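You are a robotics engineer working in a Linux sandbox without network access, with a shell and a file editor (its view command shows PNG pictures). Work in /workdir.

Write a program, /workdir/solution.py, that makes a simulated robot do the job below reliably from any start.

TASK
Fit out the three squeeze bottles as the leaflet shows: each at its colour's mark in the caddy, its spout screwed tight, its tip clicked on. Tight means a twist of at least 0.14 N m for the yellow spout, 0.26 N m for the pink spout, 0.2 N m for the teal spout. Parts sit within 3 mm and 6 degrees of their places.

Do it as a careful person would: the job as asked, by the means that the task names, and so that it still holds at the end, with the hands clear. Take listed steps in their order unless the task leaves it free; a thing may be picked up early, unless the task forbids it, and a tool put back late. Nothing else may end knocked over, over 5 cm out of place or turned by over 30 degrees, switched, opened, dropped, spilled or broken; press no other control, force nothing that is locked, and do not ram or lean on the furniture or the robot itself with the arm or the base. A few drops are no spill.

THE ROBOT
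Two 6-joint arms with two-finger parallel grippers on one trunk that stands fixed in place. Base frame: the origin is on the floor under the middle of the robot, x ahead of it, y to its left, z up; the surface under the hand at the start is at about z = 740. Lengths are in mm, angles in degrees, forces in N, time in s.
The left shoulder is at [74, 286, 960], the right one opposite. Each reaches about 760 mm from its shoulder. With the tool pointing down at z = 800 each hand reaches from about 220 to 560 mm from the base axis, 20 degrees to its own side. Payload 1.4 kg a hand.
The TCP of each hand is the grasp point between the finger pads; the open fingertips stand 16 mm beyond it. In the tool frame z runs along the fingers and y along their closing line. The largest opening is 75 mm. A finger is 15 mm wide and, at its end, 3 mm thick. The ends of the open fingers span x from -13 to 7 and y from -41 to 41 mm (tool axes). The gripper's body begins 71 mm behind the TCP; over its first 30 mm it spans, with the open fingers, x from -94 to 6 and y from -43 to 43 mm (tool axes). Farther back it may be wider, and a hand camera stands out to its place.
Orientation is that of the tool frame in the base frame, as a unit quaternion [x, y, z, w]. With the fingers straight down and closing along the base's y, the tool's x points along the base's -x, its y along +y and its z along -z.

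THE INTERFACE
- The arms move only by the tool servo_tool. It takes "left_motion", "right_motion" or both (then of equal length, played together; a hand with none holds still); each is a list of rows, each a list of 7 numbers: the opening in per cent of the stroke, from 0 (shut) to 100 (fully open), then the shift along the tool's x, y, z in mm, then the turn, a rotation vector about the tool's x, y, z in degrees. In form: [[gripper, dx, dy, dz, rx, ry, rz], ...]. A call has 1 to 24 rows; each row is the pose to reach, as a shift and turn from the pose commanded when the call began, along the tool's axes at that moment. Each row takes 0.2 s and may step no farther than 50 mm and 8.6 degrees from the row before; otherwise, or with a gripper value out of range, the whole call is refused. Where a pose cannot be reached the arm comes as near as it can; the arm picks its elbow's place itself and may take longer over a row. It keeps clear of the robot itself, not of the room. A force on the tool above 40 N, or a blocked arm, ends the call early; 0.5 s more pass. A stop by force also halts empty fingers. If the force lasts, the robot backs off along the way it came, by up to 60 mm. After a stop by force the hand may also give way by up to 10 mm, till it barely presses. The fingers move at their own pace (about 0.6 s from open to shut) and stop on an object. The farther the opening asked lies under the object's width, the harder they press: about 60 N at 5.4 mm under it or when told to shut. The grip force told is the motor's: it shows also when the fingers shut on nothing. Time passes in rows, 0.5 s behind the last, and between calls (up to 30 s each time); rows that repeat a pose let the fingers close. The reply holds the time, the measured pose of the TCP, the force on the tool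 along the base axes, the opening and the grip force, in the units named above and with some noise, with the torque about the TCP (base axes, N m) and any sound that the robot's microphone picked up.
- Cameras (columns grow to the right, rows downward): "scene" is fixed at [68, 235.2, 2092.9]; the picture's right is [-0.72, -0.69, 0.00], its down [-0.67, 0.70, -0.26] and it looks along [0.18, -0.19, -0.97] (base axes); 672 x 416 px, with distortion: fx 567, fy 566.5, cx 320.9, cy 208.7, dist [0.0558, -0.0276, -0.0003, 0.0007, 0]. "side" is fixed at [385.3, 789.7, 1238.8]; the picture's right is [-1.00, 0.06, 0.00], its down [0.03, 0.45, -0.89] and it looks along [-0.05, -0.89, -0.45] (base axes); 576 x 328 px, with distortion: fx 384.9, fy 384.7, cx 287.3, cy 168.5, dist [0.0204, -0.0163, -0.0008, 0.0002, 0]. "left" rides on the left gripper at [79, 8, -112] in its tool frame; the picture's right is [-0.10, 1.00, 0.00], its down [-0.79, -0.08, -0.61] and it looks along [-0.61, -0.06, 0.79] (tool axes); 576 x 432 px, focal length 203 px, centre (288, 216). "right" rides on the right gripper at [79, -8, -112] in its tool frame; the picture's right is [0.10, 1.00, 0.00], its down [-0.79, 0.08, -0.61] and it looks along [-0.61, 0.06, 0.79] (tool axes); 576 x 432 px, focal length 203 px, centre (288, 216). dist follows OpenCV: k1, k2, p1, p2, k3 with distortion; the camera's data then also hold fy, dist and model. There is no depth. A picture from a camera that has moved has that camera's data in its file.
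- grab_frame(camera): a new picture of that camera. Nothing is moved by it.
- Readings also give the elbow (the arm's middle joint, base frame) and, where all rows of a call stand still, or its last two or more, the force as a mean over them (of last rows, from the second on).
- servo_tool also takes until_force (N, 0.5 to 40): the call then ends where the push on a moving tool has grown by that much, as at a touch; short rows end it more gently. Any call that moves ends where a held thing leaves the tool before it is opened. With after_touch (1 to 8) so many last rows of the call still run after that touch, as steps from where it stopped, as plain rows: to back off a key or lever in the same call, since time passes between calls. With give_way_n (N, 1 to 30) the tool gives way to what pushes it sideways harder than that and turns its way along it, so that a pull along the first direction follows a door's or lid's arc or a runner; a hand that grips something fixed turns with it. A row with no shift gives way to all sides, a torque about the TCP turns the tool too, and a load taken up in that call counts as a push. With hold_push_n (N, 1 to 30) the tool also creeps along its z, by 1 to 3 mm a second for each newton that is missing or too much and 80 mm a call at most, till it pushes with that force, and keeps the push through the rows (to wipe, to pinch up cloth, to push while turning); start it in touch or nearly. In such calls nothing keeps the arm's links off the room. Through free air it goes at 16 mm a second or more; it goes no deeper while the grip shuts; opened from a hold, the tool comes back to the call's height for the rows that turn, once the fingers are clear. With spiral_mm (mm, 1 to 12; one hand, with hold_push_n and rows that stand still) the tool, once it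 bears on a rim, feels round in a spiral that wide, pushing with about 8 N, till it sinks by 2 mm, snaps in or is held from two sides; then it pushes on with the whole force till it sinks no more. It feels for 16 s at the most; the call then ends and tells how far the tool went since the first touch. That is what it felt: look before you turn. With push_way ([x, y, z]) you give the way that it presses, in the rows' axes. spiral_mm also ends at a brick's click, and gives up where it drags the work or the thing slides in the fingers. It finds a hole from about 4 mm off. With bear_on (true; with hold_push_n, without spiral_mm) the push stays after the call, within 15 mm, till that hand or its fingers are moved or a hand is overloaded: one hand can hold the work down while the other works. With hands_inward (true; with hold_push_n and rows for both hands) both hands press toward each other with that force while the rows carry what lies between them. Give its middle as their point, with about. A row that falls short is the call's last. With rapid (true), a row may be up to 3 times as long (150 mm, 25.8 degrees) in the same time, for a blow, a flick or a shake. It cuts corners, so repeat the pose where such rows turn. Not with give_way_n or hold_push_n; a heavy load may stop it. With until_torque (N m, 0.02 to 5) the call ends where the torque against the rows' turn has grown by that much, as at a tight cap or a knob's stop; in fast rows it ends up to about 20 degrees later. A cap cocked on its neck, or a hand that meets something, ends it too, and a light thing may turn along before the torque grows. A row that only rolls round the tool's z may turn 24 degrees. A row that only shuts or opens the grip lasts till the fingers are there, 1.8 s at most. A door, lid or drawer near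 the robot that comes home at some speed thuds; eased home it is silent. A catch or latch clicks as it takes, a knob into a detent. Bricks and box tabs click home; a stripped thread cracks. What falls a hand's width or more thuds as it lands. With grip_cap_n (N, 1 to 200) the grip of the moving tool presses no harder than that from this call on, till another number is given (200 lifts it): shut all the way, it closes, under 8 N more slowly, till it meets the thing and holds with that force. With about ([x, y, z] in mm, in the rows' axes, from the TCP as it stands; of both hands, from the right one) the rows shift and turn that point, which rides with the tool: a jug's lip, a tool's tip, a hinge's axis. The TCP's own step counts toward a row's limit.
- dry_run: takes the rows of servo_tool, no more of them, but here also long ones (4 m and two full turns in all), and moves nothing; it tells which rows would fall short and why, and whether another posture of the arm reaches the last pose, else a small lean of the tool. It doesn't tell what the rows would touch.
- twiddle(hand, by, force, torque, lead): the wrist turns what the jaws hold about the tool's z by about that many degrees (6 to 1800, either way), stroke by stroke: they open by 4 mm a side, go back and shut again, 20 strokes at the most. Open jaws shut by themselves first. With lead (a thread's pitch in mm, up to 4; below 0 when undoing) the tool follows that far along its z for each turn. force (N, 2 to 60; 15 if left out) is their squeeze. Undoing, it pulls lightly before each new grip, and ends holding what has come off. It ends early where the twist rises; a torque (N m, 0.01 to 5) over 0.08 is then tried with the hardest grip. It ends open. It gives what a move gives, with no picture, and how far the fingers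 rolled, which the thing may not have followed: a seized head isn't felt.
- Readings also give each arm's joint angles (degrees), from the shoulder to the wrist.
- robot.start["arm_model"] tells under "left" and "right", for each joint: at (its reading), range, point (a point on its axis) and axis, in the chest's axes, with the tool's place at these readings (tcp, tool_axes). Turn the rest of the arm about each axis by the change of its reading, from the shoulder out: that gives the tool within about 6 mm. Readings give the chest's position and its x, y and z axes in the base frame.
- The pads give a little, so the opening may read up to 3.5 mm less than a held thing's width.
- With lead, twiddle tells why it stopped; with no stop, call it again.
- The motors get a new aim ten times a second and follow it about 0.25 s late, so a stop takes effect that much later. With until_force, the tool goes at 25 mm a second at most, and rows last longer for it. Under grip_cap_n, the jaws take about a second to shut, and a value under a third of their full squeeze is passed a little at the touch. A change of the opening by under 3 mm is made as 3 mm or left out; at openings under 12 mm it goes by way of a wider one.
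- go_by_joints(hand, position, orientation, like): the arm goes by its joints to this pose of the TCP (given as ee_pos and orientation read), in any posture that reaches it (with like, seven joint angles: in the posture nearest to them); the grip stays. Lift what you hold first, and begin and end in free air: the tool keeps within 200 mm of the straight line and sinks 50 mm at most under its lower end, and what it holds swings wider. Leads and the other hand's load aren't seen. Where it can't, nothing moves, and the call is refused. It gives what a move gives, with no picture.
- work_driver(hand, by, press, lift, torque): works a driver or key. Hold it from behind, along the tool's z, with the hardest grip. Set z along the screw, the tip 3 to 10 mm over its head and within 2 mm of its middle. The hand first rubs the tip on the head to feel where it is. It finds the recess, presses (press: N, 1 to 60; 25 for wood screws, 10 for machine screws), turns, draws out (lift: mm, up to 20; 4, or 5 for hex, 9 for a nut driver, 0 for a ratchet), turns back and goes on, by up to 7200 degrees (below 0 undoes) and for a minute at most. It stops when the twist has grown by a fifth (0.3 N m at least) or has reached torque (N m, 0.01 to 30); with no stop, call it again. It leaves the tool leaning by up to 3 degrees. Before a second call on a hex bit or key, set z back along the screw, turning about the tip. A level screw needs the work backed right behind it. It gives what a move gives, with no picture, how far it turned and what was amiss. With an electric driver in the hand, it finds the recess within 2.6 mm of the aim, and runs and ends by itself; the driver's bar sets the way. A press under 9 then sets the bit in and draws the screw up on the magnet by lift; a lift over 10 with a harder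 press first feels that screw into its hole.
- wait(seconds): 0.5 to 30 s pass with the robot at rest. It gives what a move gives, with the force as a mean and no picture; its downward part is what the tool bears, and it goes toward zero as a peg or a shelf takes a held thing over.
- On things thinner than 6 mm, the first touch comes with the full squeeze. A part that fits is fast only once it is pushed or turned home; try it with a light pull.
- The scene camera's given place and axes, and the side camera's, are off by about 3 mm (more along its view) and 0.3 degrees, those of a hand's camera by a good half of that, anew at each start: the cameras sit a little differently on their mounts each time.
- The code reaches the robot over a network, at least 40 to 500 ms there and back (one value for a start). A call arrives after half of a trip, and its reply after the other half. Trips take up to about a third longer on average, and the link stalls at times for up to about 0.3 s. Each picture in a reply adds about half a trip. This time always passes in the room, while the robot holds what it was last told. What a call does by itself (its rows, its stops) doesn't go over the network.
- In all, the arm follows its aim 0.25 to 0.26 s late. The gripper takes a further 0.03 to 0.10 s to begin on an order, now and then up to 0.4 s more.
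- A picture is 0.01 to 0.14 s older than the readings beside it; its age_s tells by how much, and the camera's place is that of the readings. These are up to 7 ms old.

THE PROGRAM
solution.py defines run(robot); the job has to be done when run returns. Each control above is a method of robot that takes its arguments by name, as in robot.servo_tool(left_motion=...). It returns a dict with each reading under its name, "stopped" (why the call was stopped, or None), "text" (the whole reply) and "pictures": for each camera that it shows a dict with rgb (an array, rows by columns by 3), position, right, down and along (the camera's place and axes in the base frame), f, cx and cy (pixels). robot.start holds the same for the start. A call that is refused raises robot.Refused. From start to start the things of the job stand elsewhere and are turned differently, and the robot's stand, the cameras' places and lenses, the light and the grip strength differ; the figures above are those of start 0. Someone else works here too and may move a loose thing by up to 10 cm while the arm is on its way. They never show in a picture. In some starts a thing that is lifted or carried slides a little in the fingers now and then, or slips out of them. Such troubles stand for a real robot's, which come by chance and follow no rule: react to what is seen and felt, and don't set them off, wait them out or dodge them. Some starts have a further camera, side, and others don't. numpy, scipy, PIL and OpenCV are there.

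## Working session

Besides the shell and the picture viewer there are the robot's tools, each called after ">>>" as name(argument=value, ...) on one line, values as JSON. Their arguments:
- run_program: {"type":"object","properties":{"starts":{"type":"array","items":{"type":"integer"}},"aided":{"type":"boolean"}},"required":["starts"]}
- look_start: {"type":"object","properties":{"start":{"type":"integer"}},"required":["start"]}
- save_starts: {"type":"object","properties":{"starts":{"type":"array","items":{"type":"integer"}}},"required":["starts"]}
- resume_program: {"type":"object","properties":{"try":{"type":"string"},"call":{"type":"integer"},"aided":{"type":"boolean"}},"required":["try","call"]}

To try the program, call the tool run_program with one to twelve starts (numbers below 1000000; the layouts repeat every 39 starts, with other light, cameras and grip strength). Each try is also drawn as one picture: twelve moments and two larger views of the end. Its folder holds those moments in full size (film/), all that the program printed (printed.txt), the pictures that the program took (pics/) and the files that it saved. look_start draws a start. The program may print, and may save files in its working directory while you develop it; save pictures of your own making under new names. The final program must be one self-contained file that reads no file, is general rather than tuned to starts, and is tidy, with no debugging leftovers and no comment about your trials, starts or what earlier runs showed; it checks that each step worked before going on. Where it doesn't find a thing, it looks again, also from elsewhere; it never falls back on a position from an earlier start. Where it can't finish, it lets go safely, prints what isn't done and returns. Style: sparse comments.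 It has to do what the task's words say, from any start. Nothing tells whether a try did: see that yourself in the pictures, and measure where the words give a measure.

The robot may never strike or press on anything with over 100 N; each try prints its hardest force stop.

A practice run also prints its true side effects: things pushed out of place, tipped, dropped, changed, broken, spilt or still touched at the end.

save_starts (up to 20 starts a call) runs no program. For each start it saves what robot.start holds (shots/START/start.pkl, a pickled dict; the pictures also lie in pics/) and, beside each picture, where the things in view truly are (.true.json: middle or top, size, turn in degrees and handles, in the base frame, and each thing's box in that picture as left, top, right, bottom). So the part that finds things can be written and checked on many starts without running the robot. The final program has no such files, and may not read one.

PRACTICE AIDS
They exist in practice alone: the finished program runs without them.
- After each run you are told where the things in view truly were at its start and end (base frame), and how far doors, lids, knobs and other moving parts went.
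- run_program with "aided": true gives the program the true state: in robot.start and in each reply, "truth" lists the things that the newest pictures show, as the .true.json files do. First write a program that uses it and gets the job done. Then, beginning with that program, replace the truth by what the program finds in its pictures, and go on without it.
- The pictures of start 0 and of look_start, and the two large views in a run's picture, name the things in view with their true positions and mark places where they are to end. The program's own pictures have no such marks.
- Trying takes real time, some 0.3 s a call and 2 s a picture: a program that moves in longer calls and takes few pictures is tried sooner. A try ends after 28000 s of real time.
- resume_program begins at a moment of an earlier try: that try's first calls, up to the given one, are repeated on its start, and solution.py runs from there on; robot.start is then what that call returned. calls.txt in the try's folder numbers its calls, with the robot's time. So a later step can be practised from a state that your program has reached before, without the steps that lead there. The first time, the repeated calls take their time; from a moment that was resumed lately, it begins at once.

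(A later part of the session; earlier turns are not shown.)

```bash
cd /workdir/dev/src; cat c_pictures.py d_arm.py
```

```text
# ---------------------------------------------------------------- pictures

RED, BLUE, GREY, TINT = np.array([[1, 0, 0], [0, 0, 1], [-1, 0, 1], [-1, 2, -1]], np.float32)
COLOUR = {'yellow': TINT, 'pink': -TINT / 2, 'teal': TINT}


class Shot:
    """A hand camera's picture with the place that it was taken from."""

    def __init__(self, picture):
        self.rgb = cv2.GaussianBlur(picture['rgb'].astype(np.float32), (0, 0), 0.6)
        U, _, V = np.linalg.svd(np.array([picture['right'], picture['down'], picture['along']]).T)
        self.T = pose(U @ V, picture['position'])
        self.f, self.centre = picture['f'], np.array([picture['cx'], picture['cy']]) - 0.5
        self.size = np.array(self.rgb.shape[1::-1])
        self.covered = np.zeros(self.rgb.shape[:2], np.uint8)
        self.solids, self.masks = [], {}

    @property
    def eye(self):
        return self.T[:3, 3]

    def project(self, P):
        c = local(self.T, P)
        return self.centre + self.f * c[..., :2] / np.maximum(c[..., 2:], 1.0)

    def ray(self, uv):
        return unit(self.T[:3, :3] @ np.r_[(uv - self.centre) / self.f, 1])

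    def slope(self, P, normal):
        """Pixels that each point's image moves along its normal for a millimetre along each base axis."""
        c = local(self.T, P)
        return np.c_[normal, -(normal * c[:, :2]).sum(1) / c[:, 2]] * self.f / c[:, 2:] @ self.T[:3, :3].T

    def sample(self, uv, image=None):
        uv = np.atleast_2d(uv).astype(np.float32)
        flat = uv if uv.ndim == 3 else uv[:, None]
        values = cv2.remap(self.rgb if image is None else image, flat[..., 0], flat[..., 1], cv2.INTER_LINEAR,
                           borderMode=cv2.BORDER_REPLICATE)
        return values if uv.ndim == 3 else values[:, 0]

    def in_clear(self, uv):
        inside = ((uv > 1) & (uv < self.size - 2)).all(-1)
        at = np.clip(np.round(uv).astype(int), 0, self.size - 1)
        return inside & (self.covered[at[..., 1], at[..., 0]] == 0)

    def cover(self, pieces, rim):
        """Marks what the given convex pieces of the robot hide."""
        mask = np.zeros_like(self.covered)
        for P in pieces:
            P = P[local(self.T, P)[:, 2] > 8]
            if len(P) > 2:
                cv2.fillConvexPoly(mask, cv2.convexHull(np.clip(self.project(P), -3000, 3000).round().astype(np.int32)), 1)
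        self.covered |= cv2.dilate(mask, cv2.getStructuringElement(cv2.MORPH_ELLIPSE, (2 * rim + 1,) * 2))

    def sees(self, P, but=(), rim=1.5):
        """Tells for each point whether it is in the picture, with neither robot nor known thing before it."""
        seen = self.in_clear(self.project(P)) & (local(self.T, P)[:, 2] > 20)
        for thing, T in self.solids:
            if thing in but or not seen.any():
                continue
            start, end = local(T, self.eye), local(T, P[seen])
            if thing == 'caddy':
                with np.errstate(divide='ignore', invalid='ignore'):
                    a, b = (-CADDY_HALF - start) / (end - start), (CADDY_HALF - start) / (end - start)
                entry = np.minimum(a, b).max(1)
                seen[seen] = (entry > np.maximum(a, b).min(1)) | (entry > 1) | (entry < 0)
                continue
            way = (end - start) / norm(end - start, axis=1, keepdims=True)
            middle, span = UP * thing.shape.length / 2, np.hypot(thing.shape.length / 2, thing.shape.radius)
            along = way @ (middle - start)
            near = norm(start + way * along[:, None] - middle, axis=1) < span + rim
            if near.any():
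                steps = np.minimum(along[near, None] + np.linspace(-span, span, 15), norm(end - start, axis=1)[near, None])
                gaps = thing.shape.distance((start + way[near, None] * steps[..., None]).reshape(-1, 3))
                near[near] = gaps.reshape(-1, 15).min(1) < rim
                seen[seen] = ~near
        return seen

    def normals(self, P, along, outward):
        uv = self.project(P)
        t, out = self.project(P + 0.1 * along) - uv, self.project(P + 0.1 * outward) - uv
        n = np.c_[t[:, 1], -t[:, 0]] / (norm(t, axis=1, keepdims=True) + 1e-9)
        return n * np.sign((n * out).sum(1))[:, None]

    def edges(self, P, normal, weights, reach, least=12.0, shift=0.0):
        """Offsets along the normals to where the weighted colour falls off, and which of them were found."""
        if not len(P):
            return np.zeros(0), np.zeros(0, bool)
        steps = np.arange(-reach - 1.5, reach + 1.51, 0.5)
        uv = (self.project(P) + shift)[:, None] + steps[:, None] * normal[:, None]
        aside = normal[:, None, ::-1] * [0.9, -0.9]
        values = (sum(self.sample(uv + k * aside) for k in (-1, 0, 1)) * np.reshape(weights, (-1, 1, 3))).sum(2) / 3
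        drop, steps = values[:, :-4] - values[:, 4:], steps[2:-2]
        score = drop * self.in_clear(uv[:, 2:-2]) * np.exp(-0.5 * (steps / reach) ** 2)
        k, i = score[:, 1:-1].argmax(1) + 1, np.arange(len(P))
        before, peak, after = drop[i, k - 1], drop[i, k], drop[i, k + 1]
        offset = steps[k] + 0.25 * (before - after) / np.minimum(before - 2 * peak + after, -1e-6)
        return offset, (peak > least) & (score[i, k] > 0) & (peak >= before) & (peak >= after)

    def colour_mask(self, colour):
        if not self.masks:
            total = self.rgb.sum(2) + 30
            tint, warmth = self.rgb @ TINT / total, self.rgb @ -GREY / total
            usable = (self.covered == 0) & (total > 85)
            tint -= np.median(tint[usable][::7])
            found = {'yellow': (tint > 0.065) & (warmth > 0.25), 'pink': tint < -0.28, 'teal': (tint > 0.075) & (warmth < -0.05)}
            self.masks = {name: (mask & usable).astype(np.uint8) for name, mask in found.items()}
        return self.masks[colour]


def trust(residual, scale):
    return 1 / (1 + (residual / scale) ** 2) ** 2


def polyline(corners, step):
    """Points along a level, anticlockwise outline, with their ways along it and out of it."""
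    P, along = [], []
    for a, b in zip(corners, np.roll(corners, -1, 0)):
        n = max(int(norm(b - a) / step), 1)
        P.append(a + np.outer((np.arange(n) + 0.5) / n, b - a))
        along.append(np.tile(unit(b - a), (n, 1)))
    along = np.vstack(along)
    return np.vstack(P), along, cross(along, UP)


def outline(shot, shape, T):
    """Points of a part's outline in a picture, their outward normals there, and which lie on its coloured surface."""
    hulls = []
    for ring in shape.rings:
        P = apply(T, ring)
        uv = shot.project(P).astype(np.float32)
        order = cv2.convexHull(uv, returnPoints=False)[:, 0]
        hulls.append((P[order], uv[order]))
    points, normals = [], []
    for k, (P, uv) in enumerate(hulls):
        side = np.roll(uv, -1, 0) - uv
        length = norm(side, axis=1) + 1e-6
        ends = np.cumsum(length)
        at = np.linspace(0, ends[-1], int(np.clip(ends[-1] / 1.5, 16, 140)), endpoint=False)
        i = np.searchsorted(ends, at, side='right')
        share = ((at - ends[i] + length[i]) / length[i])[:, None]
        Q, q = P[i] + share * (np.roll(P, -1, 0) - P)[i], uv[i] + share * side[i]
        free = np.ones(len(Q), bool)
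        for _, other in hulls[:k] + hulls[k + 1:]:
            way = np.roll(other, -1, 0) - other
            out = np.c_[way[:, 1], -way[:, 0]] / (norm(way, axis=1, keepdims=True) + 1e-6)
            free &= (q @ out.T - (other * out).sum(1)).max(1) > 1
        points.append(Q[free])
        normals.append((np.c_[side[i, 1], -side[i, 0]] / length[i, None])[free])
    P, n = np.vstack(points), np.vstack(normals)
    if shape is not BOTTLE:
        return P, n, np.ones(len(P), bool)
    h = local(T, P)[:, 2]
    coloured = (h > LABEL[0]) & (h < LABEL[1])
    for height, sign in zip(LABEL, (-1, 1)):
        radial = circle(60) @ T[:3, :3].T
        rim = apply(T, UP * height) + radial * BOTTLE.radius
        front = ((shot.eye - rim) * radial).sum(1) > 0.2 * norm(shot.eye - rim, axis=1)
        P = np.vstack([P, rim[front]])
        n = np.vstack([n, shot.normals(rim[front], cross(radial[front], T[:3, 2]), sign * T[:3, 2])])
        coloured = np.r_[coloured, np.ones(front.sum(), bool)]
    return P, n, coloured


def showing(shot, part, T):
    """The share of a part's near side that is in view, and how much of that has its colour."""
    P, normal = apply(T, part.shape.skin), (part.shape.skin * [1, 1, 0]) @ T[:3, :3].T / part.shape.radius
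    P = P[((shot.eye - P) * normal).sum(1) > 0.3 * norm(shot.eye - P, axis=1)]
    seen = shot.sees(P, but=(part,)) if len(P) > 8 else []
    if not np.any(seen):
        return 0.0, 0.0
    return seen.mean(), shot.sample(shot.project(P[seen]), shot.colour_mask(part.colour)).mean()


def moved(T, twist, about):
    R = rot(twist[3:])
    return pose(R @ T[:3, :3], about + twist[:3] + R @ (T[:3, 3] - about))


def fit_part(part, T, shots, prior, reaches=(4, 2.5, 1.5, 1.5), doubt=0.7, but=()):
    """Moves a part's outline onto the edges in the pictures; gives its pose and the share of the outline found.

    Each picture may slip by as much as its camera's place is in doubt (mm)."""
    shape, count = part.shape, 6 + 2 * len(shots)
    slips, share = np.zeros(count - 6), 0.0
    stiffness = np.repeat([(norm(shot.eye - T[:3, 3]) / shot.f / d) ** 2
                           for shot, d in zip(shots, np.broadcast_to(doubt, len(shots)))], 2)
    for reach in reaches:
        middle = apply(T, UP * shape.length / 2)
        rows, offsets, weights, tried = [], [], [], 0.0
        for i, shot in enumerate(shots):
            P, n, coloured = outline(shot, shape, T)
            seen = shot.sees(P, but=(part, *but))
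            P, n, coloured = P[seen], n[seen], coloured[seen]
            offset, ok = shot.edges(P, n, np.where(coloured[:, None], COLOUR[part.colour], BLUE), reach, 8.0,
                                    slips[2 * i:2 * i + 2])
            g, weight = shot.slope(P[ok], n[ok]), np.where(coloured, 2.0, 0.7)
            J = np.zeros((len(g), count))
            J[:, :6], J[:, 6 + 2 * i:8 + 2 * i] = np.c_[g, cross(P[ok] - middle, g)], n[ok]
            rows.append(J)
            offsets.append(offset[ok])
            weights.append(weight[ok])
            tried += weight.sum()
        J, offset, weight = np.vstack(rows), np.concatenate(offsets), np.concatenate(weights)
        base = prior(T)
        K = np.zeros((len(base), count))
        for j, nudge in enumerate(np.diag([0.01] * 3 + [0.001] * 3)):
            K[:, j] = (prior(moved(T, nudge, middle)) - base) / nudge[j]
        held_back = K.T @ K + np.diag(np.r_[[0.01] * 3, [10.0] * 3, stiffness])
        pull, step = K.T @ base + np.r_[np.zeros(6), stiffness * slips], np.zeros(count)
        for scale in (reach, reach / 2, reach / 2):
            w = weight * trust(J @ step - offset, scale)
            step = np.linalg.solve(J.T @ (J * w[:, None]) + held_back, J.T @ (w * offset) - pull)
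        share = weight @ np.exp(-0.5 * ((J @ step - offset) / 0.7) ** 2) / max(tried, 24)
        T, slips = moved(T, step[:6], middle), slips + step[6:]
    return T, share


def calibrate_mount(shot, opening):
    """The camera's place on the hand, from the fingers' outline in a picture whose pose is given in tool axes."""
    z = np.arange(13.0, -46, -1.0)
    edge = np.c_[np.full(len(z), FINGER_FRONT), np.interp(-z, -FINGER[:, 0], FINGER[:, 2]), z]
    P = np.vstack(both_fingers(edge, opening))
    along = np.vstack([np.gradient(side, axis=0) for side in both_fingers(edge, opening)])
    outward = np.sign(P * [0, 1, 0])
    ends = np.vstack(both_fingers(grid([FINGER_FRONT], [0.6, 1.0, 1.4, 1.8], [FINGER[0, 0] - 0.5]), opening))
    rail = grid([FINGER_FRONT], np.sign(shot.eye[1]) * np.arange(5, 26, 2), [-64])
    P = np.vstack([P, ends, rail])
    along = np.vstack([along, np.tile([0, 1.0, 0], (len(ends) + len(rail), 1))])
    outward = np.vstack([outward, np.tile(UP, (len(ends) + len(rail), 1))])
    given = shot.eye.copy()
    for reach in (10, 7, 4, 3, 2, 2):
        n = shot.normals(P, along, outward)
        offset, ok = shot.edges(P, n, -RED, reach, 8.0)
        J, shift = -shot.slope(P[ok], n[ok]), np.zeros(3)
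        for scale in (reach, reach / 2):
            w = trust(J @ shift - offset[ok], scale)
            shift = np.linalg.solve(J.T @ (J * w[:, None]) + np.eye(3) / 3, J.T @ (w * offset[ok]) + (given - shot.eye) / 3)
        shot.T = shifted(shot.T, shift)
    return shot.T


# ---------------------------------------------------------------- moving an arm

FRICTION = rad([0.35, 1.2, 0.9, 0.7, 0.55, 0.55])
STICK_SLIP = rad([0.12, 0.5, 0.35, 0.15, 0.13, 0.13])
BACKLASH = rad(0.13)
STIFFNESS = np.array([80.0, 80, 80, 10, 10, 10]) * 1000
# Spread of an arm's errors: joint offsets, base shift and tilt, tool shift and turn, and the joints' passing play.
ARM_SPREAD = np.r_[rad([2.0] * 6), [6.0] * 3, rad([0.3] * 2), [1.5] * 3, rad([0.6] * 3), rad([0.16] * 6)]
PAD_MIDDLE = np.array([0.0, 0.0, 9.0])


class Trouble(Exception):
    """A step went wrong; the scene has to be looked at again."""


def between(A, B, step, turn=7.0):
    """Poses on the straight way from A to B."""
    shift, spin = B[:3, 3] - A[:3, 3], rotvec(B[:3, :3] @ A[:3, :3].T)
    n = int(max(norm(shift) / step, np.degrees(norm(spin)) / turn)) + 1
    return [pose(rot(spin * s) @ A[:3, :3], A[:3, 3] + shift * s) for s in np.arange(1, n + 1) / n]


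class Arm:
    def __init__(self, world, hand, error):
        self.world, self.hand, self.error = world, hand, error
        self.aim = self.read()
        self.opening = 75.0
        self.held = self.grasp = None
        self.lag = {1: FRICTION.copy(), -1: -FRICTION}
        self.last_way = np.zeros(6)
        self.seen_at = self.joints
        self.camera = self.given_camera = None

    def reading(self, name):
        return np.array(self.world.reply[f'{self.hand}_{name}'], float)

    def read(self):
        return pose(Rotation.from_quat(self.reading('orientation')).as_matrix(), self.reading('ee_pos'))

    @property
    def joints(self):
        a = ik(self.hand, self.read())
        if a is None:
            q, s = self.reading('joint angles'), SIDE[self.hand]
            a = rad([-s * q[0], q[1], q[3] - 90, q[4] - 90, s * (q[5] - 90), s * q[6]])
        return a - BACKLASH * self.last_way

    @property
    def width(self):
        return float(self.reading('gripper_width'))

    def tool(self, a=None, error=None):
        """The tool's true pose."""
        e = self.error if error is None else error
        T = fk(self.hand, (self.joints if a is None else a) + e[:6] + e[17:])
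        return moved(T, np.r_[e[6:11], 0], arm_base(self.hand)) @ pose(rot(e[14:17]), e[11:14])

    def solve(self, T):
        """The joint angles that bring the tool truly to T, or None."""
        e, base = self.error, arm_base(self.hand)
        a = ik(self.hand, inv(moved(np.eye(4), np.r_[e[6:11], 0], base)) @ T @ inv(pose(rot(e[14:17]), e[11:14])))
        return None if a is None else a - e[:6] - e[17:]

    def levers(self, a, point):
        """How a point of the tool shifts and turns with each joint."""
        a = a + self.error[:6]
        return jacobian(self.hand, a, apply(fk(self.hand, a), point))

    def send(self, aims, **options):
        """Plays poses as rows; tells whether all of them ran."""
        if self.aim is None:
            self.regain()
        dense = []
        for T in aims:
            dense += between(dense[-1] if dense else self.aim, T, 48, 8.4)
        while dense:
            part, dense = dense[:24], dense[24:]
            steps = [inv(self.aim) @ T for T in part]
            rows = [[self.opening / 0.75, *D[:3, 3].tolist(), *np.degrees(rotvec(D[:3, :3])).tolist()] for D in steps]
            reply = self.world.call('servo_tool', **{self.hand + '_motion': rows}, **options)
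            self.aim = part[-1]
            if reply['stopped'] or any('out of reach' in key for key in reply):
                note('STOPPED', reply['stopped'], [v for key, v in reply.items() if 'out of reach' in key])
                self.aim = None
                return False
        return True

    def regain(self):
        """After a stop the commanded pose is unknown: gives it anew."""
        T = self.read()
        self.world.call('go_by_joints', hand=self.hand, position=T[:3, 3].tolist(),
                        orientation=Rotation.from_matrix(T[:3, :3]).as_quat().tolist())
        self.aim = T

    def follow(self, path, rest=3, learn=True, press=0.0):
        """Moves through joint angles, each joint led by as much as its friction holds it back.

        The soft joints are led on farther so as to press down by so many newtons (one value, or one a row)."""
        if self.aim is None:
            self.regain()
        start = self.joints
        turned, way, aims = start.copy(), np.zeros(6), []
        idle = start + BACKLASH * self.last_way + (self.lag[1] + self.lag[-1]) / 2
        for a, force in zip(path, np.broadcast_to(press, len(path))):
            moving = np.abs(a - turned) > rad(0.12)
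            way[moving], turned[moving] = np.sign(a - turned)[moving], a[moving]
            led = np.where(way == 0, idle, turned + np.where(way > 0, self.lag[1], self.lag[-1]) + BACKLASH * way)
            if force:
                led = led - force * self.levers(a, PAD_MIDDLE)[2] / STIFFNESS
            aims.append(fk(self.hand, np.clip(led, LOW, HIGH)))
        if not self.send(aims + aims[-1:] * rest):
            raise Trouble(f'the {self.hand} arm was stopped')
        stirred = np.abs(self.joints - start) > rad(0.1)
        self.last_way = np.where(stirred & (way != 0), way, self.last_way)
        if learn and rest > 1 and not (self.held and self.held.shape is Caddy):
            short = turned - self.joints
            for s in (1, -1):
                change = np.where(stirred, 0.35 * short, s * rad(0.15)) * (way == s)
                self.lag[s] = s * np.clip(s * (self.lag[s] + change), 0.1 * FRICTION, 2.5 * FRICTION)

    def line(self, T, step=20.0, **options):
        path = [self.solve(W) for W in between(self.tool(), T, step)]
        if min(map(leeway, path)) < 0:
            raise Trouble('a straight move is out of reach')
        self.follow(path, **options)

    def bear(self, *forces):
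        """Stays where it is and presses down by these forces in turn."""
        self.follow([self.joints] * len(forces), rest=2, learn=False, press=forces)

    def route(self, start, goal, room):
        """Joint angles by which the arm, with what it holds, gets from start to goal clear of everything."""
        other = self.world.other(self)
        given = dict(but=(self.held, other.held), opening=max(self.width, 0 if self.held else self.opening),
                     beside=(other.joints, other.width), load=self.held and apply(self.grasp, self.held.shape.cloud))
        ends = [(a, self.world.gaps(self, a, **given) - 1) for a in (start, goal)]
        ends = [(a, np.minimum(gaps, max(gaps.min(), 0) + room / 3)) for a, gaps in ends]

        def free(a, b):
            for q in np.linspace(a, b, int(np.degrees(np.abs(b - a).max()) / 2) + 2)[1:]:
                need = np.min([gaps + np.degrees(np.abs(q - end).max()) * room / 30 for end, gaps in ends], 0)
                if (self.world.gaps(self, q, **given) < np.minimum(need, room)).any():
                    return False
            return True

        def raised(a):
            T = self.tool(a)
            above = [self.solve(W) for W in (lifted(T, 40), backed(T, 50), lifted(T, 90), lifted(T, 150))]
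            folded = [a + rad([0, -t, t / 2, t / 2, 0, 0]) for t in (12, 25, 45)] + [a - rad([0, t, 0, 0, 0, 0]) for t in (12, 25)]
            return [a] + [q for q in above + folded if leeway(q) > 1 and free(a, q)]

        if free(start, goal):
            return [goal]
        pairs = sorted(itertools.product(raised(start), raised(goal)),
                       key=lambda p: norm(p[0] - start) + norm(p[1] - goal))
        for a, b in pairs:
            if free(a, b):
                return [a, b, goal]
        for a, b in pairs[::4]:
            for t in (0, -25):
                via = np.r_[(a[0] + b[0]) / 2, rad([t, -t - 10, -10, 0]), (a[5] + b[5]) / 2]
                if free(a, via) and free(via, b):
                    return [a, via, b, goal]
        return None

    def travel(self, goal, rest=3):
        stops = self.route(self.joints, goal, 18) or self.route(self.joints, goal, 7)
        if stops is None:
            raise Trouble(f'no free way for the {self.hand} arm')
        path = [self.joints]
        for b in stops:
            a = path[-1]
            ends = np.array([fk(self.hand, q)[:3, 3] for q in np.linspace(a, b, 6)])
            n = max(norm(np.diff(ends, axis=0), axis=1).sum() / (22 if self.held else 30), np.degrees(norm(b - a)) / 6)
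            if n > 0.01:
                s = np.linspace(0, 1, int(n) + 3)[1:]
                path += [a + (b - a) * share for share in (s + s * s * (3 - 2 * s)) / 2]
        self.follow(path[1:] or path, rest)

    def park(self):
        goal = rad([40 * SIDE[self.hand], 0, 0, -10, 0, 0])
        if np.abs(self.joints - goal).max() > rad(5):
            self.travel(goal, rest=1)

    def settle(self, T, within, point=PAD_MIDDLE, way=UP, along=1.0, tries=5):
        """Works a point of the tool toward its place at the pose T; gives the miss that is left.

        A miss along the given way counts only by the share along, and a turn about the upright hardly at all."""
        W = np.diag([1.0, 1, 1, 20, 20, 8])
        W[:3, :3] -= (1 - along) * np.outer(way, way)
        for left in range(tries, -1, -1):
            now, a = self.tool(), self.joints
            miss = W @ np.r_[apply(T, point) - apply(now, point), rotvec(T[:3, :3] @ now[:3, :3].T)]
            if not left or max(norm(miss[:3]), norm(miss[3:]) - 0.2) < within:
                break
            J, options = W @ self.levers(a, point), []
            for chosen in list(itertools.product((0, 1), repeat=6))[1:]:
                step = np.linalg.solve((J * chosen).T @ (J * chosen) + 20 * np.eye(6), (J * chosen).T @ miss)
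                if (np.abs(step) > rad(0.12)).sum() == sum(chosen):
                    options.append((norm(J @ step - miss) ** 2 + norm(J * STICK_SLIP * chosen) ** 2, step))
            if not options:
                break
            step = min(options, key=lambda o: o[0])[1]
            self.follow([a + step * share for share in ((0.5, 1) if np.abs(step).max() > rad(0.8) else (1,))], rest=2)
        return norm(miss[:3])

    def grip(self, opening, **options):
        if self.aim is None:
            self.regain()
        self.opening = opening
        self.send([self.aim] * 2, **options)
        return self.width
```

```bash
cd /workdir/dev/src; cat e_world.py f_parts.py
```

```text
# ---------------------------------------------------------------- where things are

def mosaic(shots, z, measure, step=4.0):
    """The pictures' mean view from above of the plane at height z, with the place of each cell."""
    P = grid(np.arange(100, 860, step), np.arange(-640, 640, step), [z]).reshape(int(760 / step), -1, 3)
    total, count = np.zeros(P.shape[:2], np.float32), np.zeros(P.shape[:2], np.float32)
    for shot in shots:
        uv = shot.project(P)
        weight = shot.in_clear(uv) * (local(shot.T, P)[..., 2] > 50) * (300 / norm(P - shot.eye, axis=2)) ** 4
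        total += measure(shot.sample(uv)) * weight
        count += weight
    return total / np.maximum(count, 1e-6), count > 0.005, P


def best_match(image, P, template, yaws, allowed=True):
    """Slides a template, a function of its own x and y, over a mosaic; gives the best score and pose."""
    step = P[1, 0, 0] - P[0, 0, 0]
    span = np.arange(-85, 86) * step
    cells = grid(span, span, [0])
    best = -np.inf, None
    for yaw in yaws:
        kernel = template(*(cells @ rz(rad(yaw)))[:, :2].T).reshape(len(span), -1).astype(np.float32)
        score = np.where(allowed, cv2.filter2D(image.astype(np.float32), -1, kernel, borderType=cv2.BORDER_CONSTANT), -np.inf)
        at = np.unravel_index(score.argmax(), score.shape)
        if score[at] > best[0]:
            best = score[at], pose(rz(rad(yaw)), P[at])
    return best


def contrast(inside, outside):
    return inside / inside.sum() - outside / outside.sum()


def board_template(x, y):
    beyond = np.maximum(np.abs(x) - BOARD_HALF[0], np.abs(y) - BOARD_HALF[1])
    return contrast((beyond < 0) & (beyond > -35), (beyond > 0) & (beyond < 30))


def caddy_template(x, y, holes=HOLES.values()):
    hole = np.min([np.hypot(x - h, y) for h in holes], 0)
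    return contrast((hole > HOLE_RADIUS + 2) & (hole < 35), hole < HOLE_RADIUS - 2)


def leaflet_template(x, y):
    beside = np.abs(x) - SHEET_HALF[0]
    return contrast((beside < 0) & (y > 0) & (y < 40), (beside < 30) & (y > -30) & (y < 30) & ((y < 0) | (beside > 8)))


def greyness(rgb):
    return rgb @ GREY / (rgb.sum(-1) + 20)


def landmarks():
    rim = circle(36)
    holes = [(rim * HOLE_RADIUS + [x, 0, CADDY_HALF[2]], cross(UP, rim), -rim) for x in HOLES.values()]
    top = polyline(rectangle(*CADDY_HALF), 4)
    return {'board': (polyline(rectangle(*BOARD_HALF - [1.6, 1.6, 0]), 5), GREY, 15.0),
            'caddy': ([np.vstack(k) for k in zip(top, *holes)], RED, 10.0)}


class World:
    """What is known of the scene and of the arms' errors, kept up to date from the hand cameras' pictures."""

    LANDMARKS = landmarks()
    SLOT = {'left': slice(0, 23), 'right': slice(23, 46), 'board': slice(46, 52), 'caddy': slice(52, 58)}

    def __init__(self, robot):
        self.robot, self.reply = robot, robot.start
        self.errors = np.zeros(58)
        self.spread = np.diag(np.r_[ARM_SPREAD, ARM_SPREAD, np.full(12, 1e-4)] ** 2)
        self.arms = {hand: Arm(self, hand, self.errors[self.SLOT[hand]]) for hand in SIDE}
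        self.places = {'board': None, 'caddy': None, 'leaflet': None}
        self.parts = {(colour, shape): Part(colour, shape) for shape in (BOTTLE, SPOUT, TIP) for colour in HOLES}
        self.reserved = np.zeros((0, 3))
        self.holder = None
        for hand, arm in self.arms.items():
            shot = Shot(robot.start['pictures'][hand])
            shot.T = arm.given_camera = inv(arm.read()) @ shot.T
            arm.camera = calibrate_mount(shot, arm.width)

    def call(self, name, **arguments):
        try:
            self.reply = getattr(self.robot, name)(**arguments)
        except self.robot.Refused as refusal:
            raise Trouble(f'{name} was refused: {refusal}')
        self.update_parts()
        return self.reply

    def update_parts(self):
        for part in self.parts.values():
            if part.on_caddy is not None:
                part.T = self.places['caddy'] @ part.on_caddy
        for arm in self.arms.values():
            if arm.held:
                arm.held.T = arm.tool() @ arm.grasp

    def other(self, arm):
        return self.arms['left' if arm.hand == 'right' else 'right']

    def set_place(self, name, T, spread):
        slot = self.SLOT[name]
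        self.places[name] = T
        self.spread[slot, :] = self.spread[:, slot] = 0
        self.spread[slot, slot] = np.diag(np.maximum(spread, 1e-4) ** 2)

    def loosen(self, name, mm, degrees):
        slot = self.SLOT[name]
        self.spread[slot, slot] += np.diag(np.array([mm, mm, 0, 0, 0, rad(degrees)]) ** 2)

    def snap(self, arm):
        """A new picture of that hand's camera, placed by the arm's readings alone."""
        shot = Shot(self.robot.grab_frame(camera=arm.hand)['pictures'][arm.hand])
        a = ik(arm.hand, shot.T @ inv(arm.given_camera))
        shot.arm, shot.joints = arm, arm.joints if a is None else a - BACKLASH * arm.last_way
        shot.T = arm.tool(shot.joints) @ arm.camera
        for each in self.arms.values():
            pieces = [side for piece in FINGER_PIECES for side in both_fingers(piece, each.width)]
            pieces += [box_points(*box, 20) for box in HAND_BOXES]
            if each is not arm:
                pieces.append(each.camera[:3, 3] + box_points((-85, -14, -28), (20, 14, 4), 30))
                shot.cover([c + r * box_points((-0.8,) * 3, (0.8,) * 3, 2) for c, r in zip(*arm_balls(each.hand, each.joints))], 2)
            shot.cover([apply(arm.tool(shot.joints) if each is arm else each.tool(), P) for P in pieces], 2 if each is arm else 4)
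        self.note_solids(shot)
        return shot

    def note_solids(self, shot):
        shot.solids = [(part, part.T) for part in self.parts.values() if part.T is not None]
        if self.places['caddy'] is not None:
            shot.solids.append(('caddy', self.places['caddy']))

    def locate(self, shot, reach=None, names=('board', 'caddy')):
        """Refines the picture's place, the arm's errors and the landmarks' places by the landmarks' edges."""
        arm, slot = shot.arm, self.SLOT[shot.arm.hand]
        play = slice(slot.stop - 6, slot.stop)
        kept = 0.97 * np.exp(-np.degrees(np.abs(shot.joints - arm.seen_at).max()) / 12)
        arm.seen_at = shot.joints
        self.errors[play] *= kept
        self.spread[play, :] *= kept
        self.spread[:, play] *= kept
        self.spread[play, play] += np.diag(ARM_SPREAD[17:] ** 2) * (1 - kept ** 2)
        names = [name for name in names if self.places[name] is not None]
        errors, places = self.errors.copy(), dict(self.places)
        shot.T = arm.tool(shot.joints) @ arm.camera
        lever = np.zeros((6, 58))
        for i, nudge in enumerate(np.diag(ARM_SPREAD / 1000)):
            T = arm.tool(shot.joints, arm.error + nudge) @ arm.camera
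            lever[:, slot.start + i] = np.r_[T[:3, 3] - shot.eye, rotvec(T[:3, :3] @ shot.T[:3, :3].T)] / nudge[i]
        if reach is None:
            doubt = np.sqrt(np.diag(lever @ self.spread @ lever.T))
            reach = np.clip(2.5 * shot.f * (doubt[:3].max() / 250 + doubt[3:].max()), 5, 24)
        prior, change, shot.found = np.linalg.inv(self.spread), np.zeros(58), {}
        for reach in np.geomspace(reach, 2, 3 + int(reach / 6)):
            rows, offsets = [np.zeros((0, 58))], [[]]
            for name in names:
                (P, along, outward), weights, least = self.LANDMARKS[name]
                T = self.places[name]
                P = apply(T, P)
                seen = shot.sees(P, but=(name,), rim=3)
                n = shot.normals(P[seen], along[seen] @ T[:3, :3].T, outward[seen] @ T[:3, :3].T)
                offset, ok = shot.edges(P[seen], n, weights, reach, least)
                shot.found[name] = (ok & (np.abs(offset) < 1.5)).sum(), seen.sum()
                P = P[seen][ok]
                g = shot.slope(P, n[ok])
                J = -np.c_[g, cross(P - shot.eye, g)] @ lever
                J[:, self.SLOT[name]] = np.c_[g, cross(P - T[:3, 3], g)]
                rows.append(J)
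                offsets.append(offset[ok])
            J, offset, step = np.vstack(rows), np.concatenate(offsets), np.zeros(58)
            for scale in (reach, reach / 2, reach / 3, reach / 3):
                w = trust(J @ step - offset, scale) / max(reach / 4, 1.0) ** 2
                H = prior + J.T @ (J * w[:, None])
                step = np.linalg.solve(H, J.T @ (w * offset) - prior @ change)
            change += step
            self.errors[:46] = errors[:46] + change[:46]
            for name in ('board', 'caddy'):
                if places[name] is not None:
                    self.places[name] = moved(places[name], change[self.SLOT[name]], places[name][:3, 3])
            shot.T = arm.tool(shot.joints) @ arm.camera
        self.spread = np.linalg.inv(H)
        self.update_parts()
        self.note_solids(shot)
        return shot

    def look(self, arm, **options):
        return self.locate(self.snap(arm), **options)

    def find_board(self, shots):
        grey, seen, P = mosaic(shots, BOARD_TOP, greyness)
        wood = np.percentile(grey[seen & (np.abs(P[..., 1]) < 450) & (P[..., 0] > 230) & (P[..., 0] < 600)], 20)
        score, T = best_match(np.clip((grey - wood) / -wood, 0, 1) * seen + 0.3 * ~seen, P, board_template,
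                              range(-180, 0, 5), P[..., 0] > 280)
        self.set_place('board', shifted(T, -UP * BOARD_HALF[2]), np.array([20, 20, 0, 0, 0, rad(4)]))
        return score

    def find_leaflet(self, shots):
        blue, seen, P = mosaic(shots, TABLE, lambda rgb: np.log(rgb[..., 2] + 10))
        board = np.abs(local(self.places['board'], P))[..., :2] - BOARD_HALF[:2]
        seen &= board.max(2) > 6
        wood = np.percentile(blue[seen & (board.max(2) < 60)], 40)
        score, self.places['leaflet'] = best_match(np.clip(blue - wood, 0, 0.6) * seen + 0.15 * ~seen, P, leaflet_template,
                                                   range(-135, -44, 2), P[..., 0] > self.places['board'][0, 3] + 60)
        return score

    def find_caddy(self, shots):
        red, seen, P = mosaic(shots, BOARD_TOP + 2 * CADDY_HALF[2], lambda rgb: np.log(rgb[..., 0] + 15))
        near = (np.abs(local(self.places['board'], P))[..., :2] < BOARD_HALF[:2] + 110).all(2)
        score, T = best_match(np.where(seen, red, np.median(red[seen])), P, caddy_template, range(-180, 0, 4), near)
        self.set_place('caddy', shifted(T, -UP * CADDY_HALF[2]), np.r_[[6.0] * 3, rad([5, 5, 4])])
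        return score

    def read_marks(self, shots):
        """Turns the caddy's frame so that each colour's hole is at its mark; tells whether the marks leave no doubt."""
        votes = {}
        for turn in (0, np.pi):
            T = self.places['caddy'] @ pose(rz(turn), [0, 0, 0])
            seen = coloured = 0.0
            for shot in shots:
                slant = -(local(T, shot.eye)[1] + CADDY_HALF[1]) / norm(shot.eye - T[:3, 3])
                for colour in ('pink', 'teal') if slant > 0.15 else ():
                    P = apply(T, grid(HOLES[colour] + np.arange(-12, 13, 6), [-CADDY_HALF[1] - 0.5], [-4, 0, 4]))
                    P = P[shot.sees(P, but=('caddy',))]
                    if len(P):
                        seen += slant * len(P)
                        coloured += slant * shot.sample(shot.project(P), shot.colour_mask(colour)).sum()
            votes[turn] = (coloured - 0.25 * seen) / (seen + 10)
        if votes[np.pi] > votes[0]:
            self.places['caddy'] = self.places['caddy'] @ pose(rz(np.pi), [0, 0, 0])
        return abs(votes[0] - votes[np.pi]) > 0.08

    def level_caddy(self):
        """A caddy that is seen nearly flat on the board or the table stands exactly so."""
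        T = self.places['caddy']
        foot = min((TABLE, BOARD_TOP), key=lambda z: abs(T[2, 3] - CADDY_HALF[2] - z))
        if angle(T[:3, 2], UP) < 2.0:
            T = pose(rz(np.arctan2(T[1, 0], T[0, 0])), [*T[:2, 3], foot + CADDY_HALF[2]])
            self.set_place('caddy', T, np.array([2, 2, 0, 0, 0, rad(1)]))

    def ground(self, P, but=()):
        """Each point's distance from everything but the parts and the arms."""
        d = box_distance(P, STAND, STAND_HALF)
        if 'floor' not in but:
            d = np.minimum(d, P[:, 2] - TABLE)
        if self.places['board'] is not None and 'floor' not in but:
            d = np.minimum(d, box_distance(P, self.places['board'], BOARD_HALF))
        if self.places['leaflet'] is not None and 'leaflet' not in but:
            d = np.minimum(d, box_distance(P, self.places['leaflet'] @ SHEET, SHEET_HALF))
        if self.places['caddy'] is not None and 'caddy' not in but:
            d = np.minimum(d, Caddy.distance(local(self.places['caddy'], P)))
        return d

    def distance(self, P, but=(), matters=40.0):
        """Each point's distance from everything but the arms; parts that are far off are left out."""
        d = self.ground(P, but)
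        for part in self.parts.values():
            if part.T is not None and part not in but:
                near = norm(P - part.middle, axis=1) < part.shape.length / 2 + part.shape.radius + matters
                if near.any():
                    d[near] = np.minimum(d[near], part.shape.distance(local(part.T, P[near])))
        return d

    def gap(self, *given, **named):
        return self.gaps(*given, **named).min()

    def gaps(self, arm, a, but=(), opening=None, load=None, beside=None):
        """The room around each point of an arm at the joint angles a; beside is the other arm's joint angles and opening."""
        T = arm.tool(a)
        P = hand_points(arm.hand, arm.width if opening is None else opening)
        P = apply(T, P) + np.outer(P[:, 2] > 8, UP * FINGERTIP_ALLOWANCE)
        if load is not None:
            P = np.vstack([P, apply(T, load)])
        balls, radii = (each[3:] for each in arm_balls(arm.hand, a))
        P, radii = np.vstack([P, balls]), np.r_[np.zeros(len(P)), radii]
        d = np.minimum(self.distance(P, but), box_distance(P, TRUNK, TRUNK_HALF))
        if beside is not None:
            other = self.other(arm)
            centres, sizes = arm_balls(other.hand, beside[0])
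            d = np.minimum(d, (norm(P[:, None] - centres, axis=2) - sizes).min(1) - 8)
            Q = local(other.tool(beside[0]), P)
            if norm(Q, axis=1).min() < 250:
                d = np.minimum(d, hand_distance(Q, beside[1]) - 2)
        return d - radii

    def floor(self, P):
        return np.where((np.abs(local(self.places['board'], P)[:, :2]) < BOARD_HALF[:2]).all(1), BOARD_TOP, TABLE)

    def resting(self, part, T0, mm=20.0, tilt=None):
        """What is expected of a loose part: it touches the ground, near T0, and has the given tilt if there is one."""
        middle = UP * part.shape.length / 2

        def prior(T):
            gap = self.ground(apply(T, part.shape.cloud), but=('leaflet',)).min()
            terms = [[gap / 0.3], (apply(T, middle) - apply(T0, middle)) / mm, (T[:3, 2] - T0[:3, 2]) / 0.3]
            if tilt is not None:
                terms.append(T[:2, 2] / 0.003 if tilt in (0, 180) else [(angle(T[:3, 2], UP) - tilt) / 0.5])
            return np.concatenate(terms)
        return prior

    def rest_tilt(self, part, T):
        """The tilt of a part that rests on level ground; None where it is propped on something."""
        tilt = min(part.shape.rests, key=lambda t: abs(t - angle(T[:3, 2], UP)))
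        P = apply(T, part.shape.cloud)
        beside = self.distance(P, but=(part, 'floor')).min()
        propped = np.ptp(self.floor(np.vstack([P + 3 * d for d in circle(4)]))) > 0 or beside < 4
        return None if propped and abs(tilt - angle(T[:3, 2], UP)) > 6 else tilt


# ---------------------------------------------------------------- finding the parts

AXES = [direction(tilt, heading) for tilt in (0, 25, 45, 60, 75, 90, 105, 118, 135, 155, 180)
        for heading in np.linspace(0, 360, max(int(20 * np.sin(rad(tilt))), 1), endpoint=False)]
FACE_AREA = {BOTTLE: (250, 2200), SPOUT: (380, 1500), TIP: (70, 450)}


class Blob:
    """A patch of one colour in a picture."""

    def __init__(self, shot, pixels):
        self.shot, self.pixels, self.uv = shot, pixels, pixels.mean(0)
        self.ray = shot.ray(self.uv)
        self.whole = shot.in_clear(pixels[:, None] + 2 * circle(4)[:, :2]).mean() > 0.985

    def area(self, point):
        """Square millimetres that it covers across the line of sight, if it lies at that point."""
        return len(self.pixels) * local(self.shot.T, point)[2] ** 3 / norm(point - self.shot.eye) / self.shot.f ** 2

    def miss(self, point):
        return norm(cross(point - self.shot.eye, self.ray))


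def paint(shot, shape, T, corner, size):
    """The coloured surface of a part, as it would show in a window of the picture."""
    mask = np.zeros(size[::-1], np.uint8)
    for P in shape.coloured:
        uv = shot.project(apply(T, P)) - corner
        out = uv - uv.mean(0)
        uv = ((uv - 0.45 * out / (norm(out, axis=1, keepdims=True) + 1e-6)) * 8).round().astype(np.int32)
        cv2.fillConvexPoly(mask, cv2.convexHull(uv), 1, shift=3)
    h = local(T, shot.eye)[2]
    if shape is BOTTLE and not LABEL[0] < h < LABEL[1]:
        cv2.fillConvexPoly(mask, cv2.convexHull(uv[:16] if h < LABEL[0] else uv[16:]), 0, shift=3)
    return mask


def blobs_of(world, shot, colour):
    mask = shot.colour_mask(colour).copy()
    for part in world.parts.values():
        if part.colour == colour and part.T is not None and local(shot.T, part.middle)[2] > 40:
            mask &= 1 - cv2.dilate(paint(shot, part.shape, part.T, 0, shot.size), np.ones((5, 5)))
    C = world.places['caddy']
    mark = apply(C, grid(HOLES[colour] + np.array([-19, 19]), [-CADDY_HALF[1]], [-11, 11]))
    if local(C, shot.eye)[1] < -CADDY_HALF[1] and (local(shot.T, mark)[:, 2] > 20).all():
        window = cv2.fillConvexPoly(np.zeros_like(mask), cv2.convexHull(shot.project(mark).round().astype(np.int32)), 1)
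        mask &= 1 - cv2.dilate(window, np.ones((3, 3)))
    count, labels, stats, _ = cv2.connectedComponentsWithStats(cv2.morphologyEx(mask, cv2.MORPH_CLOSE, np.ones((3, 3))))
    found = []
    for i in range(1, count):
        x, y, w, h, area = stats[i]
        if 10 <= area < 20000:
            found.append(Blob(shot, np.argwhere(labels[y:y + h, x:x + w] == i)[:, ::-1] + [x, y]))
    return [blob for blob in found if blob.ray[2] < -0.25]


def crossing(eyes, rays):
    across = [np.eye(3) - np.outer(ray, ray) for ray in rays]
    return np.linalg.solve(sum(across) + 1e-9 * np.eye(3), sum(A @ eye for A, eye in zip(across, eyes)))


def sightings(world, blobs):
    """Points where the rays of blobs from several pictures meet, each with those blobs."""
    groups = {}
    for a, b in itertools.combinations(blobs, 2):
        if a.shot is b.shot or angle(a.ray, b.ray) < 8:
            continue
        point = crossing([a.shot.eye, b.shot.eye], [a.ray, b.ray])
        slack = 3 + 0.28 * np.sqrt(a.area(point).clip(0))
        if not (TABLE - 5 < point[2] < 930 and 170 < point[0] < 800 and abs(point[1]) < 620) or a.miss(point) > slack / 2:
            continue
        group = tuple(c for c in blobs if c.miss(point) < slack and c.area(point) > 25)
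        if len({c.shot for c in group}) > 1:
            groups[group] = crossing([c.shot.eye for c in group], [c.ray for c in group])
    found, used = [], set()
    for group in sorted(groups, key=lambda g: (-len(g), sum(c.miss(groups[g]) for c in g))):
        on_leaflet = box_distance(groups[group][None], world.places['leaflet'] @ SHEET, SHEET_HALF + [5, 5, 9])[0] < 5
        if len(set(group) - used) > 1 and not on_leaflet:
            found.append((groups[group], group))
        used |= set(group)
    return found


def likeness(shape, T, views):
    """How well a part at T matches its blobs, each shifted onto it, and the shift in space that would need."""
    overlaps, aims = [], []
    middle = apply(T, shape.coloured[0].mean(0))
    for blob, corner, window in views:
        shift = np.zeros(2)
        for final in (False, True):
            mask = paint(blob.shot, shape, T, corner - shift, np.array(window.shape[::-1]))
            m = cv2.moments(mask, True)
            if not final and m['m00']:
                shift = blob.uv - corner - np.array([m['m10'], m['m01']]) / m['m00']
        overlaps.append((mask & window).sum() / (mask | window).sum())
        aims.append(blob.shot.ray(blob.shot.project(middle) + shift))
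    return np.mean(overlaps), crossing([view[0].shot.eye for view in views], aims) - middle


def recognise(world, part, point, blobs):
    """The part's best pose at a sighting, with a score from 0 to 1."""
    shape = part.shape
    ranked = sorted(blobs, key=lambda b: (not b.whole, -len(b.pixels) * b.area(point)))
    if not FACE_AREA[shape][0] < ranked[0].area(point) < FACE_AREA[shape][1]:
        return 0.0, None
    chosen = [ranked[0]]
    for blob in ranked[1:]:
        if len(chosen) < 3 and all(blob.shot is not c.shot and angle(blob.ray, c.ray) > 7 for c in chosen):
            chosen.append(blob)
    if len(chosen) < 2:
        return 0.0, None
    views = []
    for blob in chosen:
        half = int(np.abs(blob.pixels - blob.uv).max() * 1.5) + 6
        corner, window = blob.uv.round().astype(int) - half, np.zeros((2 * half, 2 * half), np.uint8)
        window[tuple((blob.pixels - corner).T[::-1])] = 1
        views.append((blob, corner, window))
    guesses = []
    for axis in AXES:
        T = pose(frame(axis), point - axis * shape.coloured[0][:, 2].mean())
        overlap, shift = likeness(shape, T, views)
        guesses.append((overlap, shifted(T, shift)))
    guesses.sort(key=lambda g: -g[0])
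    shots, tried, best = list(dict.fromkeys(b.shot for b in ranked))[:6], [], (0.0, None)
    for overlap, T in guesses:
        if len(tried) == 4 or overlap < max(0.4, guesses[0][0] - 0.15):
            break
        if any(angle(T[:3, 2], axis) < 50 for axis in tried):
            continue
        tried.append(T[:3, 2])
        T, _ = fit_part(part, T, shots, lambda T: np.zeros(1), (3, 2))
        afloat = abs(world.ground(apply(T, shape.cloud), but=('leaflet',)).min())
        T, share = fit_part(part, T, shots, world.resting(part, T, tilt=world.rest_tilt(part, T)), (2, 2, 1.5))
        score = (likeness(shape, T, views)[0] + share) / 2 - 0.02 * max(afloat - 3, 0)
        note('   cand', part, likeness(shape, T, views)[0], share, afloat, angle(T[:3, 2], UP))
        best = max(best, (score, T), key=lambda b: b[0])
    return best


def find_parts(world, shots):
    """Looks in the pictures for the parts whose places are unknown."""
    for colour in HOLES:
        missing = [part for part in world.parts.values() if part.colour == colour and part.T is None]
        if not missing:
            continue
        seen = sightings(world, [blob for shot in shots for blob in blobs_of(world, shot, colour)])[:8]
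        options = [(*recognise(world, part, *sighting), part, sighting[0], len(sighting[1]))
                   for part in missing for sighting in seen]
        taken = []
        for score, T, part, point, count in sorted(options, key=lambda o: -o[0] - 0.02 * min(o[4], 5)):
            if score > 0.45 and part.T is None and all(norm(point - other) > 15 for other in taken):
                part.T, part.score = T, score
                taken.append(point)
```

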